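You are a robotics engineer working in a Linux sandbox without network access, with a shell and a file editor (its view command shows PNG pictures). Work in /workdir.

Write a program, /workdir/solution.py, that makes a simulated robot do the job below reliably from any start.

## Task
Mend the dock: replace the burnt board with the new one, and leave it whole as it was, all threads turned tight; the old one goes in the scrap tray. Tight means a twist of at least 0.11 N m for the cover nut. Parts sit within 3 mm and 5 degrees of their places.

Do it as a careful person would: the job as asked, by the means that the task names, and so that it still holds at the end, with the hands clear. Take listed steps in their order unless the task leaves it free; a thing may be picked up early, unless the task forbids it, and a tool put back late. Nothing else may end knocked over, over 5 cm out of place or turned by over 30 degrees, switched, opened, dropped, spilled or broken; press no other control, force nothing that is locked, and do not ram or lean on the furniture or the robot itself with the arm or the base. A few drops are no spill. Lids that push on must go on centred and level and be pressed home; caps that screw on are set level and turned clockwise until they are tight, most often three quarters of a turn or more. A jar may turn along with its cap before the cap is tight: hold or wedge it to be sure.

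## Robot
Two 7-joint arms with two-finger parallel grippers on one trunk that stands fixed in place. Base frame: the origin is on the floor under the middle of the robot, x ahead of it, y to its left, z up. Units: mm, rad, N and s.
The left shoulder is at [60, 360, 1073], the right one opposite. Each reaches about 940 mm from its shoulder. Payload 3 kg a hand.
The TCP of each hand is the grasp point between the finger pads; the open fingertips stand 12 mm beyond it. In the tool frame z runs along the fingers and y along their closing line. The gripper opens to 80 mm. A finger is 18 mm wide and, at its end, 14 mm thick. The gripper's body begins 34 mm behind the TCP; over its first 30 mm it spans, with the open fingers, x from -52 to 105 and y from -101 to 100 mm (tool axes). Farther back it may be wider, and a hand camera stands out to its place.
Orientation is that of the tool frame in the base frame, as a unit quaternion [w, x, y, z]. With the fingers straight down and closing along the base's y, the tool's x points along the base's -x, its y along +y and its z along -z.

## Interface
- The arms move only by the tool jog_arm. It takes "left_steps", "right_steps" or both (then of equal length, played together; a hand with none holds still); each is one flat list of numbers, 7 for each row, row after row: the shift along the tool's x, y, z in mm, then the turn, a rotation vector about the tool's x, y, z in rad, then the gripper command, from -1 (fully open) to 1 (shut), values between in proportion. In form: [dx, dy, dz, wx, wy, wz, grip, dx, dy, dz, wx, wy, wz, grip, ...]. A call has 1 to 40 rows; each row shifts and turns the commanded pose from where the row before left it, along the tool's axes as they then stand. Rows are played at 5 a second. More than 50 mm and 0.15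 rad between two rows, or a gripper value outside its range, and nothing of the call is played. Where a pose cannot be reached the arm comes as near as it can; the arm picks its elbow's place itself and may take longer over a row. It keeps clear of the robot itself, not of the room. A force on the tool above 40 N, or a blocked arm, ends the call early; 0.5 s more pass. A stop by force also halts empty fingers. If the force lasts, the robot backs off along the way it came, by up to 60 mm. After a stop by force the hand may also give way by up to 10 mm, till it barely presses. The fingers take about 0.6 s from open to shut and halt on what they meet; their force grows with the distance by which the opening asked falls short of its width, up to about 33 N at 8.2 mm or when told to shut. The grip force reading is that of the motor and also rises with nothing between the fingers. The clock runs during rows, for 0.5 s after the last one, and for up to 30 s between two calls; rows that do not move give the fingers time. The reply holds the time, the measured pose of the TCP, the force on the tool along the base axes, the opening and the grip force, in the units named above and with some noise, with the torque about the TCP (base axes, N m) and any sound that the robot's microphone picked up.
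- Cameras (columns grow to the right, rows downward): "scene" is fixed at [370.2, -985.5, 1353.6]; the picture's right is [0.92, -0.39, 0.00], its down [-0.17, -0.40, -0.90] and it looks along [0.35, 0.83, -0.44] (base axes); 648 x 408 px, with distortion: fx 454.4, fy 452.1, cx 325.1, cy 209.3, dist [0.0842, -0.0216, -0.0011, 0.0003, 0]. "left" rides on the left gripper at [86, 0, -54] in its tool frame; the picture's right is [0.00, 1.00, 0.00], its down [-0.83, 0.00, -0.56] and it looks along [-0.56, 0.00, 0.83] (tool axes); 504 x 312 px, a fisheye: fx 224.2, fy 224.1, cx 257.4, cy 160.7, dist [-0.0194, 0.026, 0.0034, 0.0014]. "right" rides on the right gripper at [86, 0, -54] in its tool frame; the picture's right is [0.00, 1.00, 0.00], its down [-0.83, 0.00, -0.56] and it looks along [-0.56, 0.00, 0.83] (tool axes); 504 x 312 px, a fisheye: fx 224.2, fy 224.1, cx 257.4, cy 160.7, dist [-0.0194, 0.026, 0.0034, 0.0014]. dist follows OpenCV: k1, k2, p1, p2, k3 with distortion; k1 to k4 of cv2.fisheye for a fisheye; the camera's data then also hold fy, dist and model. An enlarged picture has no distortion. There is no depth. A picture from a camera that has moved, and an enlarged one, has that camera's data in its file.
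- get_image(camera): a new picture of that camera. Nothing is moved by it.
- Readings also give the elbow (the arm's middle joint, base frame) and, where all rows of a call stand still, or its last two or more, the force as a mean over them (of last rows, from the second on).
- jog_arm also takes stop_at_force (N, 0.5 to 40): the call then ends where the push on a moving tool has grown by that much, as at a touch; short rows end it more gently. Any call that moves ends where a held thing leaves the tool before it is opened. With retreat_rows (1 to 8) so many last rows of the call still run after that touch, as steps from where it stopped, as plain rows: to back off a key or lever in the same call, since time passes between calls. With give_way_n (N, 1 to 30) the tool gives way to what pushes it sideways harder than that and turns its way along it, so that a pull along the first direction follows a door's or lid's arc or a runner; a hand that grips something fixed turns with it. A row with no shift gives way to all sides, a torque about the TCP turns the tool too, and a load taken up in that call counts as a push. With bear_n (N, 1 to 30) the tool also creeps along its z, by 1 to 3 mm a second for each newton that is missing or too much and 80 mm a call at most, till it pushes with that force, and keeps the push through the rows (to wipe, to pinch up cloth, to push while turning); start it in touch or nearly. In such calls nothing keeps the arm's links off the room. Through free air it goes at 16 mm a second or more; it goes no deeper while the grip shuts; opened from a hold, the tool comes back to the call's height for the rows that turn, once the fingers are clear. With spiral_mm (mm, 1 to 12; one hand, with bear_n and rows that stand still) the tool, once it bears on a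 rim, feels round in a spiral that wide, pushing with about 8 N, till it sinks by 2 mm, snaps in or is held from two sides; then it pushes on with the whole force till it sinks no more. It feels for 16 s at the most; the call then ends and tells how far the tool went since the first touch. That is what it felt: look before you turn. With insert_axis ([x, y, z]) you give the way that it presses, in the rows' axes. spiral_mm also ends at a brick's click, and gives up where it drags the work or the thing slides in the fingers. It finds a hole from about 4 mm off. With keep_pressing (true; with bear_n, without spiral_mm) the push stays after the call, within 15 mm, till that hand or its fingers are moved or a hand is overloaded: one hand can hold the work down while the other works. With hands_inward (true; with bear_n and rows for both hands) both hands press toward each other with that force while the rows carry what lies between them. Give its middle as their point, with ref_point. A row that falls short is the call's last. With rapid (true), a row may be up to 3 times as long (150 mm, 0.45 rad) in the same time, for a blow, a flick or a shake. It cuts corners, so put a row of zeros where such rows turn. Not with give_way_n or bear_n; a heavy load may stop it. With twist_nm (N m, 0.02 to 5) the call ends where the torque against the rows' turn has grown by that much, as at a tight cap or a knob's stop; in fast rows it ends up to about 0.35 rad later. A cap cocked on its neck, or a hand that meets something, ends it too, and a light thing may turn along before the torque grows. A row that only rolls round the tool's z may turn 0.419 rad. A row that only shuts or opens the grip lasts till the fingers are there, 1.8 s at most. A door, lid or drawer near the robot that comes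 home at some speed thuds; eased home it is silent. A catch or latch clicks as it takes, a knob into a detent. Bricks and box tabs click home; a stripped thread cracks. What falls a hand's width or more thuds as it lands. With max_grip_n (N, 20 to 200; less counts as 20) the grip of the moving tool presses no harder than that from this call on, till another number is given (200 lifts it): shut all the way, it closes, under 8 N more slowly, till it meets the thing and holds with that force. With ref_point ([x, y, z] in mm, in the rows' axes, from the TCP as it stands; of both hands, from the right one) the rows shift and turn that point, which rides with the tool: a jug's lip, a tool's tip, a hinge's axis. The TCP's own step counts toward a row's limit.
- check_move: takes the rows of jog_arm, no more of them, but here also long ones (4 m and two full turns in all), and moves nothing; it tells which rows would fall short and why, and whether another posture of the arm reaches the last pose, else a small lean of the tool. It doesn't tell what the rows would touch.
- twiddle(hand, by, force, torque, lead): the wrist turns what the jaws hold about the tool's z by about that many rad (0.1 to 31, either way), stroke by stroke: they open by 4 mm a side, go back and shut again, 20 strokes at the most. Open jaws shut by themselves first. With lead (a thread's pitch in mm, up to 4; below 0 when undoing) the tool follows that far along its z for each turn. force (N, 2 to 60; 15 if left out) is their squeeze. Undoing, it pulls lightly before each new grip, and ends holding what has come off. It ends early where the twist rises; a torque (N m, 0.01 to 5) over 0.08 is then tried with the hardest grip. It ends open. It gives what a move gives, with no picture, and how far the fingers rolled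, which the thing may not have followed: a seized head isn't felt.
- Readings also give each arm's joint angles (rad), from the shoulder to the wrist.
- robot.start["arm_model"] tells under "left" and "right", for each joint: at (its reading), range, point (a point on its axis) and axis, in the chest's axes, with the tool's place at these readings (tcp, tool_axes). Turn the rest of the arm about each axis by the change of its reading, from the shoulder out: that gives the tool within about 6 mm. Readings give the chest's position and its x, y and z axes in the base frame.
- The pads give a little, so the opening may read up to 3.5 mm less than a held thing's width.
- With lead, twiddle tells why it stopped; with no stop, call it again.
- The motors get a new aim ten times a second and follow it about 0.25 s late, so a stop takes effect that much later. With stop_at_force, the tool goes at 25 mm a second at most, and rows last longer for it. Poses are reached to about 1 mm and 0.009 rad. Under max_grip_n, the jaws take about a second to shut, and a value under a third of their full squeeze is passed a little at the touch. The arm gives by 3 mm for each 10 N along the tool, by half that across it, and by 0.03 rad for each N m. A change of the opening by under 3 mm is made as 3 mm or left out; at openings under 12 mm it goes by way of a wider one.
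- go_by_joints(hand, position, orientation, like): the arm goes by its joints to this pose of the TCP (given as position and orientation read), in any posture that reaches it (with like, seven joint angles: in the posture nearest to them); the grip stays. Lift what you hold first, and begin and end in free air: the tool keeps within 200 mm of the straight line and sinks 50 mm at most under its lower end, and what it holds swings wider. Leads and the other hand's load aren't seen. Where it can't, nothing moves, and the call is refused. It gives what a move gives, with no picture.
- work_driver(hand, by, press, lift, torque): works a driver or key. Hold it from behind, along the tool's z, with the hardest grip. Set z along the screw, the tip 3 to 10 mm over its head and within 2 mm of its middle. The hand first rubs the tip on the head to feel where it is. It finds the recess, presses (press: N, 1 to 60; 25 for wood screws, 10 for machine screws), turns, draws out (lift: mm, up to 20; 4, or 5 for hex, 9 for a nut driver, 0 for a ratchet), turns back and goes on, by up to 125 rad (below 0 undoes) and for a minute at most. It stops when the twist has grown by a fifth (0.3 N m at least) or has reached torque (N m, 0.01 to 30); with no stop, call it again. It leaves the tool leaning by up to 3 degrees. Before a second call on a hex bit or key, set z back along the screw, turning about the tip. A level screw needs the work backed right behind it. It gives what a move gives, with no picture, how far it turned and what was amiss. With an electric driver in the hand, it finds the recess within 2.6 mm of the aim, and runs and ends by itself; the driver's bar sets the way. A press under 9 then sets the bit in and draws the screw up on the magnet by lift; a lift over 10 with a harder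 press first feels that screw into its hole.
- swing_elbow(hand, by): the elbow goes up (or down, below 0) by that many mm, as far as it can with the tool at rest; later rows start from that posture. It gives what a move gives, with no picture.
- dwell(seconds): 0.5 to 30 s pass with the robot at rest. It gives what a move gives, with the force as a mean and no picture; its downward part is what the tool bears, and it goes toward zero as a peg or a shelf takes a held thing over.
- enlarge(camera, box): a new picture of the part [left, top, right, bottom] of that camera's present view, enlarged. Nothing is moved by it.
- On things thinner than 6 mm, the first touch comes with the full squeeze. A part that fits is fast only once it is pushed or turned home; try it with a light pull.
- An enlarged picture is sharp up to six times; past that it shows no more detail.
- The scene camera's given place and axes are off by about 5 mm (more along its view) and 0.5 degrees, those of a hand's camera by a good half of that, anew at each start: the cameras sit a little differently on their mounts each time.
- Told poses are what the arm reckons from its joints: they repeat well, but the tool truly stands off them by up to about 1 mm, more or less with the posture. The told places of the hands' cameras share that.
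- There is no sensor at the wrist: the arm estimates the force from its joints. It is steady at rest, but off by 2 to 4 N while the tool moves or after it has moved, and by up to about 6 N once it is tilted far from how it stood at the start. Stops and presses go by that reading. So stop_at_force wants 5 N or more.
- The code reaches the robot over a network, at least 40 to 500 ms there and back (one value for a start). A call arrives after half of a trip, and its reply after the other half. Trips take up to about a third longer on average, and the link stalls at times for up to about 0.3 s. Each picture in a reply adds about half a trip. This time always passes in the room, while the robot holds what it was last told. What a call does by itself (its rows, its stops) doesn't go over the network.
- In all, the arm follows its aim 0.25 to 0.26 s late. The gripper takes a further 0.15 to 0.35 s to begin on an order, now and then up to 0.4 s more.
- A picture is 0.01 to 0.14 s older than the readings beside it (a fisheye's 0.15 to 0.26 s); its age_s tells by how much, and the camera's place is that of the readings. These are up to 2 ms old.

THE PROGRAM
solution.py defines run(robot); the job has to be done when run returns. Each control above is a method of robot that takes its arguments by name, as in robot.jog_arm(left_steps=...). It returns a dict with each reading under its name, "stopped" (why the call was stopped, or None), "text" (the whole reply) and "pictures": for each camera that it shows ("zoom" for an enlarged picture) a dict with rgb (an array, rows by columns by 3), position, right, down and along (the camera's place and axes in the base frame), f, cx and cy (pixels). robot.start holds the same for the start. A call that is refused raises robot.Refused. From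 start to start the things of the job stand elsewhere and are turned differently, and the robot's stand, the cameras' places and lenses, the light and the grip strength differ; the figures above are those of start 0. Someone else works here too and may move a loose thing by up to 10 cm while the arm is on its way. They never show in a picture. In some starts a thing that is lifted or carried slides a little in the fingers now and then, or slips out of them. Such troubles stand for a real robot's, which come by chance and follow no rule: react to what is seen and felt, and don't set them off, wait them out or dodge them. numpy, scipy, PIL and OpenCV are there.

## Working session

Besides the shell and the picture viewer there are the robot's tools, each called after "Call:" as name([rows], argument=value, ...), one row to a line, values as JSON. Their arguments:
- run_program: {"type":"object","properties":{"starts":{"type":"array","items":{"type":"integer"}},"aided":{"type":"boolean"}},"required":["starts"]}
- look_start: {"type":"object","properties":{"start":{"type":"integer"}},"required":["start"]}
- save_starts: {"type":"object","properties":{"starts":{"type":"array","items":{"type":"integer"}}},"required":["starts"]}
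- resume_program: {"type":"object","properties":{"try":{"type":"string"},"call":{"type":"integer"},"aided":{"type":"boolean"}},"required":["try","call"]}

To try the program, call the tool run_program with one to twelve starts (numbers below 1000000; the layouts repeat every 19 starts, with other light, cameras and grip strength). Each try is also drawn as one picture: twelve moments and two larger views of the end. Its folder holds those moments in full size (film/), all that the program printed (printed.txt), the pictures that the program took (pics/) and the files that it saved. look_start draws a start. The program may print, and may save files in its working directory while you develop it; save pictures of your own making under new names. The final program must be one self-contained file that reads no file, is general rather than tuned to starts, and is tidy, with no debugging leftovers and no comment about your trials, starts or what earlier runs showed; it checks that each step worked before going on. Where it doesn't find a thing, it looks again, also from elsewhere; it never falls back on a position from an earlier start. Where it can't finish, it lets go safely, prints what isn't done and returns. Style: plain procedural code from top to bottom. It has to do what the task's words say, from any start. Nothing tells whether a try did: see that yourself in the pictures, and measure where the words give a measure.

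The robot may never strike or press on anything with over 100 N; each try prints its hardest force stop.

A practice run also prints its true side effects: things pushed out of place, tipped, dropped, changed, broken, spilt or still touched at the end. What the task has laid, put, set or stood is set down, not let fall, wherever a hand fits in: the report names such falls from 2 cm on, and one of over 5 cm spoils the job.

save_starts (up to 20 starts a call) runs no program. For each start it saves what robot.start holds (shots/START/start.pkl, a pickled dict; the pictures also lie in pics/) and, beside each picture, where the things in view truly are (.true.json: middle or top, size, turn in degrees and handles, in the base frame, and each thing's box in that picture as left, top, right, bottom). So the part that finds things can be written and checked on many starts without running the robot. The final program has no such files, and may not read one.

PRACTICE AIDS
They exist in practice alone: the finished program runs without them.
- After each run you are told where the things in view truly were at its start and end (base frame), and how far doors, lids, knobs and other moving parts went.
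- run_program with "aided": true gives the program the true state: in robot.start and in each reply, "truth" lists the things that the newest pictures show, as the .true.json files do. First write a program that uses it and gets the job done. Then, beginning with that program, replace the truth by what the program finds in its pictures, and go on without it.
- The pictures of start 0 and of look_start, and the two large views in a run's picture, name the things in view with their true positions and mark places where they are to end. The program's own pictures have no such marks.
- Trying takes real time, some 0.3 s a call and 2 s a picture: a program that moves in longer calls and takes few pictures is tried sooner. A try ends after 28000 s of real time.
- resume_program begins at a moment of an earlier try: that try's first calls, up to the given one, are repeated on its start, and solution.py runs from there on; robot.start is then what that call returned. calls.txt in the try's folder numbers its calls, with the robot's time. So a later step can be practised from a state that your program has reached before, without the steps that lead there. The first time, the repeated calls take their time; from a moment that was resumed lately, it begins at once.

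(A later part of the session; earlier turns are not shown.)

```bash
cd /workdir && cat src/f_job.py
```

```text
# ---------------------------------------------------------------- planning grasps
# A way to take a part names the hand, the jaws' turn, width and opening, and the hand's pose on the part (grip).
# Where the square grasp is blocked or out of reach, the hand pitches, rolls, rises or slides along the part.

VARIANTS = sorted(((abs(pitch) / 4 + rise / 2 + 2 * abs(slide), abs(roll) / 3, pitch, roll, rise, slide)
                   for pitch in (0, -3, 3, -6, 6, -10, 10, -16, 16, -24, 24) for roll in (0, -3, 3, -6, 6, -10, 10)
                   for rise in (0, 2, 4, 6) for slide in (0, -0.5, 0.5, -1, 1)), key=lambda item: item[0] + item[1])
SHIFTS = [(0, 0), (-0.7, 0), (0.7, 0), (0, 0.6), (0, -0.6), (-1.4, 0), (1.4, 0), (-0.7, 0.6), (0.7, -0.6), (-0.7, -0.6),
          (0.7, 0.6), (0, 1.2), (0, -1.2)]
NEARLY_SQUARE, PAD_DEPTH, TIPPING_LEAN, TIPPING_ROOM = 2.6, 6.0, -33.0, (125.0, 60.0)


def square_ways(name):
    shape = shapes[name]
    return [dict(hand=hand, shape=shape, width=width, opening=opening, rank=rank, odd=0.0, ease=0.0,
                 turn=turn + more, grip=pose_at(shape["grip"], turn + more))
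            for hand in hands for rank, (turn, width, opening) in enumerate(shape["jaws"])
            for more in range(0, 360, 180 if shape["period"] else 45)]


def plan_grasp(name, way):
    """The way with the nearest grasp that fits the part as it lies, or None."""
    hand, shape, place, points = way["hand"], shapes[name], resting_pose(name), known_points(name)
    middle = pose_at(np.subtract(shape["grip"], [0, 0, PAD_DEPTH]), way["turn"])
    tips = [[i * FINGER_HALF_WIDTH, j * (way["opening"] / 2 + FINGER_THICKNESS), -FINGERTIP] for i in (-1, 1) for j in (-1, 1)]
    if reach_left(hand, place) < -100 or roll_left(hand, place @ middle) < 6:
        return None
    for odd, rolled, pitch, roll, rise, slide in VARIANTS:
        pads = middle @ turned([0, pitch, 0], [slide * way["width"] / 4, 0, rise])
        local = pads @ turned([roll, 0, 0]) @ pose_at([0, 0, PAD_DEPTH])
        pose = place @ local
        if (tilt_of(pose) < 30 and carry_points(local, tips)[:, 2].min() > shape["floor"] + 0.5
                and carry_points(pose, tips)[:, 2].min() > corners_at(name, place)[:, 2].min() + 0.5
                and carry_points(pose, BODY_CORNERS)[:, 2].min() > mat_height() + 10
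                and can_work(hand, pose, points, way["opening"])):
            ease = (min(reach_left(hand, pose), 20) + min(roll_left(hand, pose), 40) / 8
                    + 6 * (hand == state["working"]) - 4 * (odd + rolled + way["rank"]))
            return dict(way, pose=pose, grip=pads @ pose_at([0, 0, PAD_DEPTH]), odd=odd, ease=ease)
    return None


def ways_to_take(name):
    """The ways in which the part can be taken where it lies, the easiest first."""
    ways = [way for way in (plan_grasp(name, way) for way in square_ways(name)) if way]
    if not ways:
        raise Stuck(f"no hand can take the {name} where it lies")
    return sorted(ways, key=lambda way: -way["ease"])


def serves_at(way, place, points, spare=0.0):
    return can_work(way["hand"], place @ way["grip"], points, way["opening"], spare)


def footprint(way):
    """Half the sides of the ground that the part and the open fingers need."""
    fingers = np.abs(way["grip"][:2, :2]) @ [FINGER_HALF_WIDTH, way["opening"] / 2 + FINGER_THICKNESS]
    return np.maximum(np.abs(way["shape"]["corners"][:, :2]).max(axis=0), fingers)


def first_spot(ground, name, way, yaws, also=lambda spot: True, half=None):
    """The cost and the pose of the handiest free place on which this way can set the part down."""
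    points = known_points(name)
    for reach, spare in ((40, 7), (7, 0)):
        for cost, spot in free_spots(ground, footprint(way) if half is None else half, yaws):
            if reach_left(way["hand"], spot @ way["grip"]) >= reach and serves_at(way, spot, points, spare) and also(spot):
                return cost, spot
    return np.inf, None


def choose_spot(name, ways, yaws=None, also=lambda spot: True, half=None):
    """One of the ways, and a free place on which it can set the part down, which is None if there is none.

    Room is kept for the large parts that are still in the dock.
    """
    ground = map_ground(state["working"])
    for large in ("cover", "shield"):
        if name.endswith("nut") and is_seated(large, 3.0) and half is None and "new board" not in seats:
            plain = next(way for way in square_ways(large) if way["hand"] == max(
                hands, key=lambda hand: min(20, reach_left(hand, raised(places["housing"], 40)))))
            _, spot = first_spot(ground, large, plain, [yaw_of(places[large])])
            if spot is not None:
                occupy(ground, carry_points(spot, corners_of([box(0, 0, *(2 * footprint(plain) + 10), 0, 1)])))
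    found = {}
    for way in ways:
        if found.get(way["hand"], [np.inf])[0] == np.inf:
            cost, spot = first_spot(ground, name, way, all_yaws(name, way) if yaws is None else yaws, also, half)
            found[way["hand"]] = cost - 20 * way["ease"], way, spot
    return min(found.values(), key=lambda choice: choice[0])[1:]


def all_yaws(name, way):
    """Turns for a part that is set aside: as it was in the dock, or those that suit the hand."""
    if name in ("cover", "shield") and is_upright(name):
        return yaw_of(places["housing"]) + np.array([0, 180, 90, -90])
    return np.array([0, -45, 45, -90, 90, 180]) * SIDES[way["hand"]] - way["turn"]


# ---------------------------------------------------------------- handling parts

def close_on(name, way, spare, measured=False):
    """Go down on the part, close the fingers and lift it a little.

    spare: where it goes after a setback; measured: whether its hold is going to be measured.
    """
    hand, grasp, own = way["hand"], way["pose"], hands[way["hand"]]
    set_jaws(hand, way["opening"])
    travel(hand, grasp @ pose_at([0, 0, 25]))
    above = own["aim"]
    go(hand, grasp @ pose_at([0, 0, 22]), step=4.0, guarded=True)
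    go(hand, grasp @ pose_at([0, 0, 6]), step=4.0, guarded=True)
    if lower(hand, grasp) > 3.0:
        tips = [[x, side * (way["opening"] / 2 + y), -FINGERTIP] for x in (-8, 0, 8) for y in (5, 13) for side in (-1, 1)]
        ledges[name] = np.r_[ledges.get(name, np.zeros((0, 3))), carry_points(hand_pose(hand), tips)]
        go(hand, above)
        raise Setback(f"the fingers met something on their way down to the {name}")
    own["bias"] = close_range_bias(hand, name) if measured else np.eye(4)
    set_jaws(hand, 0)
    if abs(jaw_width(hand) - way["width"]) > 3:
        set_jaws(hand, way["opening"])
        go(hand, above)
        lost.add(name)
        raise Setback(f"the fingers did not close on the {name}")
    off = offset_between(grasp, hand_pose(hand)) * ([1, 0, 1, 0, 1, 0] if shapes[name]["period"] else [0, 0, 1, 0, 0, 0])
    hold = inverse(nudged(way["grip"], off[None])[0])
    own.update({"load": name, "hold": hold, "first hold": hold, "width": way["width"], "opening": way["opening"],
                "spare": spare})
    lift(hand, shapes[name].get("entry", 0) + 4)


def take(name, way, spare=None, measured=False):
    """Measure the part once more and take it."""
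    before = places[name]
    now = locate(use(way["hand"]), name, yaw_of(way["pose"]))
    fresh = plan_grasp(name, way) if shapes[name] is way["shape"] and apart(now, before) < 10 else None
    if fresh is None or fresh["odd"] > way["odd"] + (1.6 if shapes[name]["period"] else 0.8):
        raise Setback(f"the {name} lies otherwise than planned for")
    close_on(name, fresh, levelled(places[name]) if spare is None else spare, measured)


def set_down(hand, spot):
    """Carry the load to a level place, lower it till it rests and let go."""
    own = hands[hand]
    name, goal = own["load"], spot @ inverse(own["hold"])
    if not can_work(hand, goal, known_points(name), 0.0):
        goal = within_reach(hand, levelled(goal))
    travel(hand, goal)
    lower(hand, goal, beyond=14.0, slow=8.0)
    let_go(hand)
    places[name] = pose_at([*places[name][:2, 3], spot[2, 3]], yaw_of(places[name]))


def put_back(hand):
    """After a setback, lay whatever the hand still holds on its spare place."""
    for _ in range(2):
        try:
            if hands[hand]["load"]:
                set_down(hand, hands[hand]["spare"])
        except Setback as setback:
            print(f"Setback: {setback}.")


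def move_to_spot(name, ways, yaws=None, also=lambda spot: True, half=None):
    way, spot = choose_spot(name, ways, yaws, also, half)
    if spot is None:
        raise Stuck(f"there is no free place for the {name}")
    take(name, way, spot)
    set_down(way["hand"], spot)
    locate(way["hand"], name)


def way_to(name, wanted):
    """A wanted way to take the part; the part is moved to where there is one, if need be."""
    for _ in range(3):
        ways = ways_to_take(name)
        for way in ways:
            if wanted(way):
                use(way["hand"])
                return way
        ends, points = [way for way in square_ways(name) if wanted(way)], known_points(name)
        if not ends:
            raise Stuck(f"no hand reaches the place for the {name}")
        move_to_spot(name, ways, also=lambda spot: any(
            reach_left(end["hand"], spot) > 20 and serves_at(end, spot, points) for end in ends))
    raise Stuck(f"the {name} could not be brought within reach")


def turn_over(name):
    """Tip a fallen part onto its next side: take it with the hand leaning one way, set it down leaning the other."""
    hand, shape, points = "left", shapes[name], known_points(name)
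    point, lean = shape["tipping"]
    grip = turned([0, TIPPING_LEAN, 0], point)

    def tipped(place):
        return raised(place @ turned([0, lean, 0], point), 60)

    def has_room(place):
        return reach_left(hand, place) > 50 and all(
            can_work(hand, raised(pose, -drop), points, 60) for pose, drop in ((place @ grip, 0), (tipped(place), 55)))

    move_to_spot(name, [way_to(name, lambda way: way["hand"] == hand)], [90.0], has_room, TIPPING_ROOM)
    if shapes[name] is not shape:
        return
    place = pose_at(places[name][:3, 3], 90 + wrap(yaw_of(places[name]) - 90, shape["period"] or 0.01))
    if abs(wrap(yaw_of(place) - 90)) > 20 or not has_room(place):
        raise Setback(f"the {name} did not stay where it was to be turned over")
    _, width, opening = shape["jaws"][0]
    close_on(name, dict(hand=hand, pose=place @ grip, grip=grip, width=width, opening=opening), place)
    way = poses_between(hand, hands[hand]["aim"], place @ turned([0, lean, 0], point), 100.0)
    low = np.r_[corners_at(name, hands[hand]["hold"]), BODY_CORNERS, [[9, 0, -12], [-9, 0, -12]]]
    way = [raised(pose, place[2, 3] + 5 - carry_points(pose, low)[:, 2].min()) for pose in way]
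    go(hand, *way)
    lower(hand, raised(way[-1], -5), beyond=5.0, slow=8.0)
    let_go(hand)
    go(hand, raised(hands[hand]["aim"], 50), raised(place, 130))
    places[name] = place
    lost.add(name)


def spot_in_tray(name, way):
    """Where this way can lay the part in the tray, best with the hand's bulky side over the dock; or None."""
    tray, points, corners = places["tray"], known_points(name), shapes[name]["corners"]
    x, y, _ = tray[:3, 3] - places["housing"][:3, 3]
    offsets, spots = np.arange(-20, 21, 4), []
    for swing in (0, -10, 10, -20, 20, -40, 40):
        for point in carry_points(tray, [[i, j, TRAY_FLOOR[2]] for i in offsets for j in offsets]):
            spot = pose_at(point, np.degrees(np.arctan2(y, x)) + swing - way["turn"])
            room = (TRAY_FLOOR[:2] - np.abs(carry_points(inverse(tray) @ spot, corners)[:, :2])).min()
            if room >= 4:
                spots.append((min(room, 14) + min(reach_left(way["hand"], spot @ way["grip"]), 20) - abs(swing) / 5, spot))
    roomy = dict(way, opening=way["opening"] + 4)
    return next((spot for _, spot in sorted(spots, key=lambda spot: -spot[0]) if serves_at(roomy, spot, points)), None)


def lay_in_tray(name, way):
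    """Lay the load in the tray, after making sure that the tray has not moved."""
    hand, tray = way["hand"], levelled(places["tray"])
    spot = spot_in_tray(name, dict(way, grip=inverse(hands[hand]["hold"])))
    if spot is not None:
        travel(hand, raised(spot @ inverse(hands[hand]["hold"]), 30))
        seen, score = fit_from([look_past_load(hand)], TRAY, tray, [3, 3, 0.05, 0.02, 0.02, 2])
        if score > SURE and apart(seen, tray) < 4:
            return set_down(hand, spot)
    lost.add("tray")
    raise Setback("the tray was not where it had been seen")


def push_home(hand, name, seat):
    """Lower the load into its seat. Where it lands on something, try a little aside, away from an end that rose."""
    own, entry = hands[hand], shapes[name]["entry"]
    shifts = [np.array(shift) for shift in SHIFTS]
    while shifts:
        shift = shifts.pop(0)
        goal = seat @ pose_at([*shift, 0]) @ inverse(own["hold"])
        align(hand, raised(goal, entry + 2.5))
        if lower(hand, goal, beyond=2.0, slow=entry + 3) < 1.5:
            return
        lift(hand, goal[2, 3] + entry + 7 - own["aim"][2, 3])
        before = own["hold"]
        measure_hold(hand)
        about_x, about_y = offset_between(before, own["hold"])[3:5]
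        if np.hypot(about_x, about_y) > 1.5:
            shifts = [other for other in shifts if (other - shift) @ unit(np.array([about_y, -about_x])) > 0.3]
    raise Setback(f"the {name} did not go into its place")


def fit_in_dock(hand, name):
    """Carry the load over the housing, make sure of both, and put the one into the other."""
    own, entry, seat = hands[hand], shapes[name]["entry"], seat_of(name)
    goal = seat @ inverse(own["hold"])
    if name == "cover":
        travel(hand, within_reach(hand, raised(goal, entry + 6) @ pose_at([18, 0, 0])))
    else:
        travel(hand, raised(goal, RIM_HEIGHT + 6 - seats[name][2, 3]))
    measure_hold(hand)
    if not is_still_there(hand, HOUSING, places["housing"], corners_at("housing")):
        raise Setback("the dock was not where it had been seen")
    goal = seat @ inverse(own["hold"])
    go(hand, raised(goal, max(own["aim"][2, 3] - goal[2, 3], entry + 6)), step=5.0)
    if name != "cover":
        if lower(hand, raised(goal, entry + 7)) > 2:
            lift(hand, 10)
            raise Setback(f"the {name} met something on its way in")
        measure_hold(hand)
    push_home(hand, name, seat)
    let_go(hand)


def grip_nut_on_stud(hand, name):
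    set_jaws(hand, shapes[name]["jaws"][0][2])
    grasp = pose_at(places[name][:3, 3] + shapes[name]["grip"], yaw_of(hands[hand]["aim"]))
    align(hand, raised(grasp, 13))
    if lower(hand, grasp) > 2.5:
        go(hand, raised(grasp, 30))
        raise Setback("the fingers met something on their way down to the nut")


def twiddle(hand, by, **options):
    reply = call("twiddle", hand=hand, by=by, force=30, lead=THREAD_PITCH * np.sign(by), **options)
    hands[hand].update(aim=hand_pose(hand), grip=1 - jaw_width(hand) / 40)
    return reply["stopped"] or ""


# ---------------------------------------------------------------- the steps of the job
# Each step makes one attempt and gives whether a last look showed it done.

TIGHT = 0.25        # N m asked of the wrist, well over the 0.11 that counts as tight


def is_on_stud(name):
    return is_upright(name) and apart(places[name], seat_of(name)) < 4 and places[name][2, 3] > mat_height() + 30


def is_in_tray(name):
    x, y, z = carry_points(inverse(places["tray"]), corners_at(name)).T
    return np.abs(x).max() < TRAY_FLOOR[0] + 4 and np.abs(y).max() < TRAY_FLOOR[1] + 4 and z.min() < TRAY_FLOOR[2] + 5


def set_aside(name):
    if not is_aside(name):
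        locate_dock()
        ways = ways_to_take(name)
        move_to_spot(name, [way for way in ways if way["odd"] <= NEARLY_SQUARE] or ways)
    return is_aside(name)


def unscrew(name):
    if not is_on_stud(name):
        return set_aside(name)
    hand = use(best_hand(seat_of(name)))
    way, spot = choose_spot(name, [way for way in square_ways(name) if way["hand"] == hand][:1])
    if spot is None:
        raise Stuck(f"there is no free place for the {name}")
    locate_dock()
    locate(use(hand), name)
    if not is_on_stud(name):
        return False
    grip_nut_on_stud(hand, name)
    own = hands[hand]
    for _ in range(5):
        twiddle(hand, -31)
        if jaw_width(hand) < way["width"] + 2.5:
            break
    else:
        go(hand, raised(own["aim"], 30))
        raise Setback(f"the {name} did not come off")
    own.update(load=name, grip=1.0, hold=inverse(way["grip"]), width=way["width"], opening=way["opening"], spare=spot)
    set_down(hand, spot)
    locate(hand, name)
    return is_aside(name)


def scrap(name):
    if "new board" not in seats:
        hand = locate_dock()
        turn = yaw_of(inverse(places["housing"]) @ locate(hand, name))
        seats["new board"] = seats[name] = seats[name] @ pose_at([0, 0, 0], 180 * round(turn / 180))
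        search(hand, "tray", places["tray"][:3, 3])
    if not is_in_tray(name):
        way = way_to(name, lambda way: spot_in_tray(name, way) is not None)
        take(name, way, None if is_aside(name) else choose_spot(name, [way])[1])
        lay_in_tray(name, way)
        locate(way["hand"], name, yaw_of(hands[way["hand"]]["aim"]))
    if not is_in_tray(name):
        lost.add("tray")
    return is_in_tray(name)


def check_scrap(name):
    hand = use(best_hand(places["tray"]))
    search(hand, "tray", places["tray"][:3, 3])
    locate(hand, name)
    return scrap(name)


def way_to_seat(name):
    """A nearly square way to take the part, with which the hand can also put it into its seat."""
    seat, points = seat_of(name), known_points(name)
    enough = min(20, max(reach_left(hand, seat) for hand in hands))
    return way_to(name, lambda way: way["odd"] <= (NEARLY_SQUARE if shapes[name]["period"] else 0)
                  and reach_left(way["hand"], seat) >= enough
                  and (not shapes[name]["period"] or serves_at(way, seat, points)))


def fit(name):
    slack = 1.3 if name == "cover" else 1.0
    if not is_upright(name):
        turn_over(name)
    elif not is_aside(name) and not is_seated(name, slack):
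        set_aside(name)
    elif is_aside(name):
        locate_dock()
        way = way_to_seat(name)
        spare = choose_spot(name, [way])[1] if tilt_of(places[name]) > 6 else None
        locate(way["hand"], "housing", yaw_of(seat_of(name) @ way["grip"]))
        take(name, way, spare, measured=True)
        fit_in_dock(way["hand"], name)
        if name != "cover":
            locate(way["hand"], "housing")
        locate(way["hand"], name)
    return is_seated(name, slack)


def put_nut_on_stud(name):
    """Set the nut on the tip of its stud. Gives the hand, which still holds it."""
    way = way_to_seat(name)
    hand, seat = way["hand"], seat_of(name)
    corners = carry_points(seat, corners_of(NUT))
    views = look_closely(hand, corners, two_sides(hand, seat), 32.0)
    stud, score = fit_from(views, STUD, seat, [2, 2, 0.5, 0.02, 0.02, 0.01])
    stud = stud if score >= SURE else seat
    take(name, way, measured=True)
    yaw = yaw_of(hands[hand]["aim"])
    tip = STUD_TOP - COVER_TOP
    travel(hand, within_reach(hand, pose_at(stud[:3, 3], yaw) @ pose_at([8, 0, tip + 6 + shapes[name]["grip"][2]])))
    measure_hold(hand)
    if not (is_still_there(hand, STUD, stud, corners) or is_still_there(hand, COVER, places["cover"], corners_at("cover"))):
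        raise Setback(f"the stud for the {name} was not where it had been seen")
    yaw = yaw_of(hands[hand]["aim"] @ hands[hand]["hold"])
    push_home(hand, name, pose_at(stud[:3, 3] + [0, 0, tip - shapes[name]["entry"]], yaw))
    places[name], hands[hand]["load"] = hand_pose(hand) @ hands[hand]["hold"], None
    return hand


def screw_on(name):
    if not is_upright(name):
        turn_over(name)
        return False
    if not is_aside(name) and not is_on_stud(name):
        set_aside(name)
        return False
    locate_dock()
    if is_on_stud(name):
        hand = use(best_hand(seat_of(name)))
        locate(hand, name)
        if not is_on_stud(name):
            return False
        grip_nut_on_stud(hand, name)
    else:
        hand = put_nut_on_stud(name)
    tight = any("rose to the torque" in twiddle(hand, 31, torque=TIGHT) for _ in range(4))
    set_jaws(hand, shapes[name]["jaws"][0][2])
    go(hand, within_reach(hand, raised(hands[hand]["aim"], 30)), step=10.0)
    places[name] = seat_of(name)
    locate_dock()
    locate(use(hand), name)
    if is_on_stud(name) and places[name][2, 3] > seat_of(name)[2, 3] + 1.5:
        unscrew(name)
    return tight and is_on_stud(name)


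def attempts(step, name):
    """Run a step until it reports that it is done, first finding whatever has gone astray."""
    for _ in range(12):
        try:
            for thing in sorted(lost):
                search(use(best_hand(places[thing])), thing, places[thing][:3, 3])
            if step(name):
                return
        except Setback as setback:
            print(f"Setback: {setback}.")
            put_back(state["working"])
    raise Stuck(f"the {name} could not be handled")


def prepare(robot):
    state.update({"robot": robot, "readings": dict(robot.start), "working": "left", "right end": -np.inf})
    for memory in (places, seats, lost, ledges):
        memory.clear()
    shapes.update({name: ways[0] for name, ways in SHAPES.items()})
    chest = pose_at(robot.start["chest position"])
    chest[:3, :3] = np.transpose(robot.start["chest axes"])
    for hand in SIDES:
        picture = robot.start["pictures"][hand]
        hands[hand] = dict(aim=hand_pose(hand), grip=-1.0, load=None, calibrated=False, mount=np.eye(4),
                           shoulder=carry_points(chest, robot.start["arm_model"][hand]["point"][0]),
                           camera=inverse(hand_pose(hand)) @ told_pose(picture), lens=lens_of(picture),
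                           size=picture["rgb"].shape[1::-1], cast=colour_cast(np.asarray(picture["rgb"])))


def survey():
    """Find the dock, calibrate the hand that works at it, and find the tray and the new board."""
    park("right")
    find_dock("left")
    state["right end"] = places["housing"][1, 3] - 220
    feel_height()
    dock = places["housing"][:3, 3]
    search(state["working"], "tray", dock + [0, -80, 0])
    state["right end"] = min(places["tray"][1, 3] - 84, dock[1] - 170)
    search(use("left"), "new board", dock + [0, 140, 0])


def run(robot):
    prepare(robot)
    steps = [("unscrew the left nut", unscrew, "left nut"), ("unscrew the right nut", unscrew, "right nut"),
             ("lift off the cover", set_aside, "cover"), ("lift off the shield", set_aside, "shield"),
             ("scrap the burnt board", scrap, "burnt board"), ("fit the new board", fit, "new board"),
             ("put back the shield", fit, "shield"), ("put back the cover", fit, "cover"),
             ("tighten the left nut", screw_on, "left nut"), ("tighten the right nut", screw_on, "right nut"),
             ("check the scrap tray", check_scrap, "burnt board")]
    try:
        survey()
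        while steps:
            attempts(*steps[0][1:])
            steps.pop(0)
        print("The dock is mended.")
    except (Stuck, Setback, robot.Refused) as trouble:
        print(f"Stopped: {trouble}. Not done: {'; '.join(step[0] for step in steps)}.")
        put_back(state["working"])
    park(state["working"])
```

```bash
cd /workdir && cat src/c_vision.py
```

```text
# ---------------------------------------------------------------- pictures

# Ranges of log(G / R), log(G / B) and brightness for each colour, once the cast is taken out.
COLOURS = dict(
    mat=(0.36, 1.10, -0.13, 0.15, 25, 255), wood=(-0.24, 0.06, 0.14, 0.48, 70, 260),
    cover=(0.16, 0.85, 0.20, 0.85, 15, 170), pcb=(0.22, 2.50, 0.18, 1.10, 15, 220),
    yellow=(-0.60, 0.00, 0.72, 3.50, 40, 260), gold=(-0.75, -0.05, 0.40, 2.50, 45, 260),
    brown=(-0.90, -0.04, 0.14, 0.64, 5, 150), red=(-3.00, -0.65, -0.30, 0.60, 30, 260),
    blue=(-0.10, 1.00, -1.80, -0.30, 25, 220), white=(-0.15, 0.15, -0.10, 0.20, 70, 260),
    grey=(-0.15, 0.15, -0.12, 0.14, 55, 260), black=(-0.24, 0.16, -0.20, 0.21, -20, 80))
MAT_TINT = np.array([0.54, 0.03])


def tint_of(rgb):
    logs = np.log(rgb + 4)
    return logs[..., 1:2] - logs[..., ::2]


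def colour_cast(rgb):
    """The camera's colour cast, read off the teal mat."""
    rgb = cv2.blur(rgb.astype(np.float32), (5, 5))
    tints, middle = tint_of(rgb)[rgb[..., 1] > 60], MAT_TINT
    for radius in (0.2, 0.12, 0.08):
        near = tints[np.linalg.norm(tints - middle, axis=1) < radius]
        if len(near) < 500:
            return np.zeros(2)
        middle = np.median(near, axis=0)
    return middle - MAT_TINT


def likeness(view, colour, scale, blur=0.0):
    """A map, 0 to 1, of how much each pixel looks like the colour; scale is in pixels to the mm."""
    if colour.startswith("no "):
        return 1 - likeness(view, colour[3:], scale, blur)
    key = (colour, round(scale, 1), round(blur, 1))
    if key not in view["maps"]:
        if colour in COLOURS:
            like = 1.0
            for value, low, high, soft in zip(view["channels"], COLOURS[colour][::2], COLOURS[colour][1::2],
                                              (0.12, 0.12, 20)):
                like = like * np.clip(0.5 + np.minimum(value - low, high - value) / soft, 0, 1)
        else:
            level = np.log(view["channels"][2] + 8)
            contrast = level - cv2.GaussianBlur(level, (0, 0), 2.5 * scale)
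            like = np.clip(contrast / (0.15 if colour == "light" else -0.25), 0, 1)
        like = like.astype(np.float32)
        view["maps"][key] = cv2.GaussianBlur(like, (0, 0), blur) if blur else like
    return view["maps"][key]


def camera_pose(view):
    return view["told"] @ view["mount"]


def to_pixels(view, points):
    camera = camera_pose(view)
    local = (points - camera[:3, 3]) @ camera[:3, :3]
    if view["fisheye"] is None:
        flat = local[..., :2] / np.maximum(local[..., 2:], 1.0)
    else:
        radius = np.linalg.norm(local[..., :2], axis=-1, keepdims=True) + 1e-9
        angle = np.arctan2(radius, local[..., 2:])
        flat = local[..., :2] / radius * angle * np.polyval([*view["fisheye"][::-1], 1], angle ** 2)
    return flat * view["focus"] + view["centre"]


def sample(image, pixels):
    pixels = pixels.astype(np.float32)
    grid = pixels.reshape(-1, pixels.shape[-2], 2) if pixels.ndim > 1 else pixels.reshape(1, 1, 2)
    values = cv2.remap(image, grid, None, cv2.INTER_LINEAR, borderMode=cv2.BORDER_CONSTANT)
    return values.reshape(pixels.shape[:-1] + image.shape[2:])


def pixel_scale(view, point):
    """Pixels to the mm at this point."""
    steps = to_pixels(view, point + np.eye(3)) - to_pixels(view, point)
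    return float(np.sqrt((steps ** 2).sum() / 2))


def hide(view, corners):
    """Mark what a convex solid with these corners hides."""
    between = np.linspace(0, 1, 5)[:, None, None, None]
    pixels = to_pixels(view, (corners[:, None] * between + corners[None] * (1 - between)).reshape(-1, 3))
    hull = cv2.convexHull(np.clip(pixels, -2e4, 2e4).astype(np.int32))
    seen = view["seen"].copy()
    cv2.fillConvexPoly(seen, hull, 0)
    cv2.polylines(seen, [hull], True, 0, 5)
    return dict(view, seen=seen)


def told_pose(picture):
    pose = pose_at(picture["position"])
    pose[:3, :3] = Rotation.from_matrix(np.c_[picture["right"], picture["down"], picture["along"]]).as_matrix()
    return pose


def lens_of(picture):
    return dict(focus=np.array([picture["f"], picture.get("fy", picture["f"])]),
                centre=np.array([picture["cx"], picture["cy"]]),
                fisheye=list(picture["dist"]) if picture.get("model") == "fisheye" else None)


def make_view(picture, hand, opening, mount, cast):
    """A picture with its camera, its colour channels and a mask of what the hand does not hide."""
    smooth = cv2.GaussianBlur(np.asarray(picture["rgb"], np.float32), (0, 0), 0.8)
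    tint = tint_of(smooth) - np.float32(cast)
    view = dict(lens_of(picture), told=told_pose(picture), mount=mount, maps={}, root=np.sqrt(smooth + 4),
                channels=(tint[..., 0], tint[..., 1], smooth.max(axis=2)), seen=np.zeros(smooth.shape[:2], np.float32))
    view["seen"][2:-2, 2:-2] = 1
    if view["fisheye"] is not None:
        rows, columns = np.indices(view["seen"].shape)
        view["seen"] *= np.hypot(columns - view["centre"][0], rows - view["centre"][1]) < 1.08 * view["focus"][0]
    solids = [[[x, y, z] for x in (-22, 30) for y in (-100, 100) for z in (34, 50)]]
    for side in (-1, 1):
        solids.append([[x, side * (opening / 2 + y), z] for x in (-9.5, 9.5) for y in (0, 15) for z in (-12.5, 12)])
        solids.append([[x, side * (opening / 2 + y), z] for x in (-11, 11)
                       for y, z in ((4, 10), (17, 4), (8, 36), (42, 36))])
    for solid in solids:
        view = hide(view, carry_points(hand, solid))
    return view


# ---------------------------------------------------------------- fitting models to pictures

def first_hits(model, eye, points):
    """For the ray from the eye through each point: the first prism met, and where (1 = at the point)."""
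    rays = points - eye
    nearest, which = np.full(len(points), np.inf), np.full(len(points), -1)
    for index, solid in enumerate(model):
        planes = solid["planes"]
        rate = rays @ planes[:, :3].T + 1e-12
        crossing = (planes[:, 3] - planes[:, :3] @ eye) / rate
        enter = np.where(rate < 0, crossing, -np.inf).max(axis=1)
        leave = np.where(rate > 0, crossing, np.inf).min(axis=1)
        met = (enter < leave) & (enter < nearest)
        nearest[met], which[met] = enter[met], index
    return which, nearest


def colours_at(model, eye, points):
    return np.array([str(solid["colour"]) for solid in model] + ["None"])[first_hits(model, eye, points)[0]]


def silhouettes(model, eye, most):
    """Points on the coloured solids' outlines: place, tangent, way out, way in to the middle, and which solid."""
    rows = []
    for index, solid in enumerate(model):
        if solid["weight"]:
            facing = (solid["planes"][:, :3] @ eye > solid["planes"][:, 3])[solid["faces"]]
            on = np.flatnonzero(facing[:, 0] != facing[:, 1])
            on = on[::len(on) // most + 1]
            rows.append(np.c_[solid["points"][on], solid["tangents"][on],
                              solid["points"][on] - solid["corners"].mean(axis=0), np.full(len(on), index)])
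    points, tangents, spokes, owners = np.split(np.concatenate(rows), [3, 6, 9], axis=1)
    outward = unit(np.cross(tangents, points - eye))
    depths = (spokes * outward).sum(axis=1, keepdims=True)
    return points, tangents, outward * np.sign(depths), np.abs(depths), owners[:, 0].astype(int)


def patch_samples(model, eye, gap):
    """By colour: points that should show it (weight over 0) and points around that should not."""
    points, _, outward, depths, owners = silhouettes(model, eye, 50)
    deep = (depths[:, 0] > 7) & (np.arange(len(points)) % 2 == 0)
    inner = np.r_[points - outward * np.minimum(gap, depths), (points - outward * depths / 2)[deep]]
    colours, weights = (np.array([solid[key] for solid in model]) for key in ("colour", "weight"))
    rows = []
    for points, owners, sign in ((inner, np.r_[owners, owners[deep]], 1), (points + outward * gap, owners, -1)):
        keep = (colours_at(model, eye, points) == colours[owners]) == (sign > 0)
        points, owners = points[keep], owners[keep]
        rows.append(np.c_[points, sign * weights[owners] / np.bincount(owners, minlength=1)[owners], owners])
    rows = np.concatenate(rows)
    colours = colours[rows[:, 4].astype(int)]
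    return {colour: rows[colours == colour, :4] for colour in dict.fromkeys(colours)}


def edge_samples(model, eye):
    """Visible points where a solid's colour ends: place, tangent, way out and colour."""
    points, tangents, outward, _, owners = silhouettes(model, eye, 500)
    colours = np.array([str(solid["colour"]) for solid in model])[owners]
    visible = first_hits(model, eye, points)[1] > 1 - 0.6 / np.linalg.norm(points - eye, axis=1)
    visible &= colours_at(model, eye, points + 0.5 * outward) != colours
    return points[visible], tangents[visible], outward[visible], colours[visible]


def eye_in(view, pose):
    return (inverse(pose) @ camera_pose(view))[:3, 3]


def sweep(views, model, around, span, yaws, keep):
    """The best level poses of a model within span of a point, at that point's height."""
    step = 2.0
    samples = patch_samples(model, np.array([0, 0, 1e4]), 3.0)
    inner = int(span / step)
    margin = int(max(np.linalg.norm(rows[:, :2], axis=1).max() for rows in samples.values()) / step) + 2
    axis = np.arange(-inner - margin, inner + margin + 1) * step
    grid = np.stack(np.meshgrid(axis, axis, [0.0], indexing="ij"), -1)[:, :, 0] + around
    scales, size = [pixel_scale(view, np.array(around, float)) for view in views], 2 * inner + 1
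    turns = np.array([pose_at([0, 0, 0], yaw)[:2, :2].T for yaw in yaws])
    scores = np.zeros((len(yaws), size, size), np.float32)
    for colour, rows in samples.items():
        likes = [likeness(view, colour, scale, 0.7 * scale) * view["seen"] + 0.25 * (1 - view["seen"])
                 for view, scale in zip(views, scales)]
        heights = np.round(rows[:, 2] / 2) * 2
        for height in np.unique(heights):
            layer = sum(sample(like, to_pixels(view, grid + [0, 0, height])) for view, like in zip(views, likes))
            part = rows[heights == height]
            for score, cells in zip(scores, np.round(part[:, :2] @ turns / step).astype(int) + margin):
                for (i, j), weight in zip(cells, np.float32(part[:, 3])):
                    score += weight * layer[i:i + size, j:j + size]
    poses = []
    for _ in range(keep):
        k, i, j = np.unravel_index(scores.argmax(), scores.shape)
        if scores[k, i, j] <= 0:
            break
        poses.append(pose_at(grid[i + margin, j + margin], yaws[k]))
        scores[np.abs(wrap(np.array(yaws) - yaws[k])) < 35, max(0, i - 5):i + 6, max(0, j - 5):j + 6] = 0
    return poses


def patch_scores(view, samples, poses, blur):
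    """How well the colours match at each of the poses: 1 at best, 0 on a plain ground."""
    scale = pixel_scale(view, poses[0, :3, 3])
    total, weight = np.zeros(len(poses)), 0.0
    for colour, rows in samples.items():
        pixels = to_pixels(view, rows[:, :3] @ poses[:, :3, :3].transpose(0, 2, 1) + poses[:, None, :3, 3])
        seen = sample(view["seen"], pixels[0]) > 0.99
        like = sample(likeness(view, colour, scale, blur * scale), pixels)
        shares = np.abs(rows[:, 3]) * seen
        inside, outside = shares * (rows[:, 3] > 0), shares * (rows[:, 3] < 0)
        total = total + like @ inside - like @ outside * inside.sum() / max(outside.sum(), 1e-6)
        weight += inside.sum()
    whole = sum(rows[rows[:, 3] > 0, 3].sum() for rows in samples.values())
    return total / max(weight, 0.3 * whole, 1e-6)


def nudged(pose, steps):
    """The pose after shifts and turns (x, y, z, then about x, y, z) in its own axes; one for each row."""
    change = np.tile(np.eye(4), (len(steps), 1, 1))
    change[:, :3, :3] = Rotation.from_rotvec(steps[:, 3:], degrees=True).as_matrix()
    change[:, :3, 3] = steps[:, :3]
    return pose @ change


def settle(views, model, pose, spread):
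    """Search around a pose, by the given spread, for the best match of the colours."""
    random = np.random.default_rng(0)
    spread, best = np.array(spread, float), np.zeros(6)
    cover = np.diag(spread ** 2)
    if len(views) == 1 and min(spread[:2]) > 1:
        sight = eye_in(views[0], pose)
        along = np.r_[sight / max(abs(sight[2]), 0.4 * np.linalg.norm(sight)) * spread[2], 0, 0, 0]
        cover += np.outer(along, along) - np.diag([0, 0, spread[2] ** 2, 0, 0, 0])
    for gap, blur, rounds in ((2.5, 1.2, 5), (1.2, 0.5, 7)):
        samples = [patch_samples(model, eye_in(view, nudged(pose, best[None])[0]), gap) for view in views]
        for _ in range(rounds):
            steps = np.r_[[best], random.multivariate_normal(best, cover, 400)]
            poses = nudged(pose, steps)
            scores = np.mean([patch_scores(view, patches, poses, blur) for view, patches in zip(views, samples)], axis=0)
            order = np.argsort(-scores + 0.002 * ((steps / spread) ** 2).sum(axis=1))[:30]
            offsets = steps[order] - best
            cover = 0.2 * cover + 0.8 * offsets.T @ offsets / len(offsets)
            best = steps[order[:10]].mean(axis=0)
    return nudged(pose, best[None])[0]


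def match_edges(view, model, pose, reach):
    """For each model edge point in view, the place of the picture's edge within reach of it."""
    points, tangents, outward, colours = edge_samples(model, eye_in(view, pose))
    pixels, along, out = (to_pixels(view, carry_points(pose, points + step)) for step in (0, tangents, outward))
    along -= pixels
    normals = unit(along[:, ::-1] * [1, -1])
    normals *= np.sign(((out - pixels) * normals).sum(axis=1))[:, None]
    scale = pixel_scale(view, pose[:3, 3])
    side, half = int(np.clip(1.2 * scale, 4, 12)), int(max(2 * reach * scale, 4))
    offsets = np.arange(-half - side, half + side + 1) * 0.5
    taps = (pixels[:, None] + offsets[:, None] * normals[:, None]
            + np.array([-0.4, 0, 0.4])[:, None, None, None] * along[:, None])
    profile = sample(view["root"], taps).mean(axis=0)
    like = np.zeros(profile.shape[:2])
    for colour in set(colours):
        like[colours == colour] = sample(likeness(view, colour, scale), taps[:, colours == colour]).mean(axis=0)
    change = np.linalg.norm(profile[:, side + 2:2 - side] - profile[:, side - 2:-side - 2], axis=2)
    gate = like[:, :-2 * side] - like[:, 2 * side:]
    offsets = offsets[side:-side]
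    strength = change * np.clip(gate + 0.15, 0.02, 0.7) * (1 - 0.5 * (offsets / offsets[-1]) ** 2)
    rows, peak = np.arange(len(points)), strength[:, 1:-1].argmax(axis=1) + 1
    before, here, after = (change[rows, peak + k] for k in (-1, 0, 1))
    shift = offsets[peak] + 0.5 * np.clip((after - before) / np.maximum(4 * here - 2 * before - 2 * after, 1e-6), -1, 1)
    trust = np.clip(here / 0.5, 0, 1) * np.clip(gate[rows, peak] * 2 + 0.3, 0, 1)
    seen = sample(view["seen"], taps[1, :, side:-side]).min(axis=1) > 0.99
    return dict(view=view, scale=scale, points=points[seen], normals=normals[seen], trust=trust[seen],
                places=(pixels + normals * shift[:, None])[seen], share=seen.mean())


def edge_errors(matches, pose):
    errors = []
    for match in matches:
        pixels = to_pixels(match["view"], carry_points(pose, match["points"]))
        errors.append(((pixels - match["places"]) * match["normals"]).sum(axis=1) / match["scale"])
    return np.concatenate(errors)


def offset_between(pose, other):
    """The shifts and turns that lead from one pose to another, in the first one's axes."""
    change = inverse(pose) @ other
    return np.r_[change[:3, 3], Rotation.from_matrix(change[:3, :3]).as_rotvec(degrees=True)]


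def refine(views, model, pose, spread, prior=None):
    """Fit a pose to the edges in the views. Gives it with the share of the visible edges that agree."""
    prior = pose if prior is None else prior
    steps, stiffness = offset_between(prior, pose), np.array(spread, float) ** -2
    for reach in (2.0, 1.2, 0.8):
        matches = [match_edges(view, model, pose, reach) for view in views]
        trust = np.concatenate([match["trust"] for match in matches])
        if len(trust) < 6:
            return pose, 0.0
        pixel = 1 / min(match["scale"] for match in matches)
        for _ in range(4):
            errors = edge_errors(matches, pose)
            slopes = np.array([edge_errors(matches, near) - errors
                               for near in nudged(prior, steps + 0.01 * np.eye(6))]).T / 0.01
            weights = trust / (1 + (errors / max(reach / 4, pixel / 2)) ** 2) * 2000 / len(trust)
            steps = steps - np.linalg.solve(slopes.T * weights @ slopes + np.diag(stiffness),
                                            slopes.T @ (weights * errors) + steps * stiffness)
            pose = nudged(prior, steps[None])[0]
    agree = trust * (np.abs(edge_errors(matches, pose)) < max(0.4, pixel))
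    return pose, agree.mean() * min(1.0, max(match["share"] for match in matches) / 0.3)


def solve_mount(cameras, poses):
    """The camera's true mount and the pose of one level thing, from its fits in several views."""
    prior = pose_at(poses[0][:3, 3], yaw_of(poses[0]))

    def unpack(values):
        return nudged(prior, values[None, :6])[0], nudged(np.eye(4), values[None, 6:])[0]

    def misfits(values):
        thing, mount = unpack(values)
        return np.array([offset_between(thing, camera @ mount @ inverse(camera) @ pose)
                         for camera, pose in zip(cameras, poses)])

    def weighed(values):
        return np.r_[(misfits(values) / [0.3, 0.3, 0.3, 0.25, 0.25, 0.08]).ravel(),
                     values / [30, 30, 30, 0.1, 0.1, 10, 4, 4, 5, 0.4, 0.4, 0.4]]

    values = least_squares(weighed, np.zeros(12), loss="soft_l1", f_scale=2.0).x
    return *unpack(values), np.abs(misfits(values)[:, :3]).max()


def colour_match(views, model, pose):
    """How well the colours match at this pose; each of the model's main colours has to be there."""
    main, matches = {solid["colour"] for solid in model if solid["weight"] >= 2}, []
    for view in views:
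        samples = patch_samples(model, eye_in(view, pose), 1.5)
        matches.append(min([patch_scores(view, samples, pose[None], 0.3)[0]]
                           + [1.5 * patch_scores(view, {colour: samples[colour]}, pose[None], 0.3)[0]
                              for colour in main & set(samples)]))
    return np.mean(matches)


def fit_from(views, model, guess, spread, prior=None, prior_spread=None):
    """Colours first, then edges. Gives the pose and a score: about 0.8 for the real thing, under 0.4 for others.

    The shield's holes and the cover's contacts repeat, so these two are also tried one pitch to each side.
    """
    start = settle(views, model, guess, spread)
    prior = guess if prior is None else prior
    prior_spread = 2.0 * np.array(spread) if prior_spread is None else prior_spread
    hops = [(0, 0)] + [(1, 0), (-1, 0), (0, 1), (0, -1)] * (model is SHIELD or model is COVER)
    best = None
    for _ in range(3):
        starts = [start @ pose_at([HOLE_PITCH * i, HOLE_PITCH * j, 0]) for i, j in hops]
        choice = np.argmax([colour_match(views, model, pose) for pose in starts])
        if best is not None and choice == 0:
            break
        start, agreement = refine(views, model, starts[choice], prior_spread, prior)
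        best = start, np.sqrt(agreement * max(0.0, colour_match(views, model, start)))
    return best


def poses_by_holes(views):
    """The shield's pose from each enlarged view that shows its whole grid of holes."""
    poses = []
    for view in views:
        if view["fisheye"] is None:
            level = np.log(view["channels"][2] + 8)
            ground = cv2.morphologyEx(level, cv2.MORPH_CLOSE, np.ones((21, 21), np.uint8))
            settings = cv2.SimpleBlobDetector_Params()
            settings.minArea, settings.minDistBetweenBlobs, settings.minConvexity = 5, 4, 0.85
            found, centres = cv2.findCirclesGrid(np.uint8(255 * np.exp(level - ground)), (7, 5),
                                                 blobDetector=cv2.SimpleBlobDetector_create(settings))
            if found:
                rays = (centres.reshape(-1, 2) - view["centre"]) / view["focus"]
                _, turn, shift = cv2.solvePnP(HOLES * [1, 1, 0], rays, np.eye(3), None, flags=cv2.SOLVEPNP_IPPE)
                pose = camera_pose(view) @ turned(np.degrees(turn[:, 0]), shift[:, 0])
                poses.append(pose @ turned([180 * (pose[2, 2] < 0), 0, 0]) @ pose_at([0, 0, -HOLES[0, 2]]))
    return poses
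```

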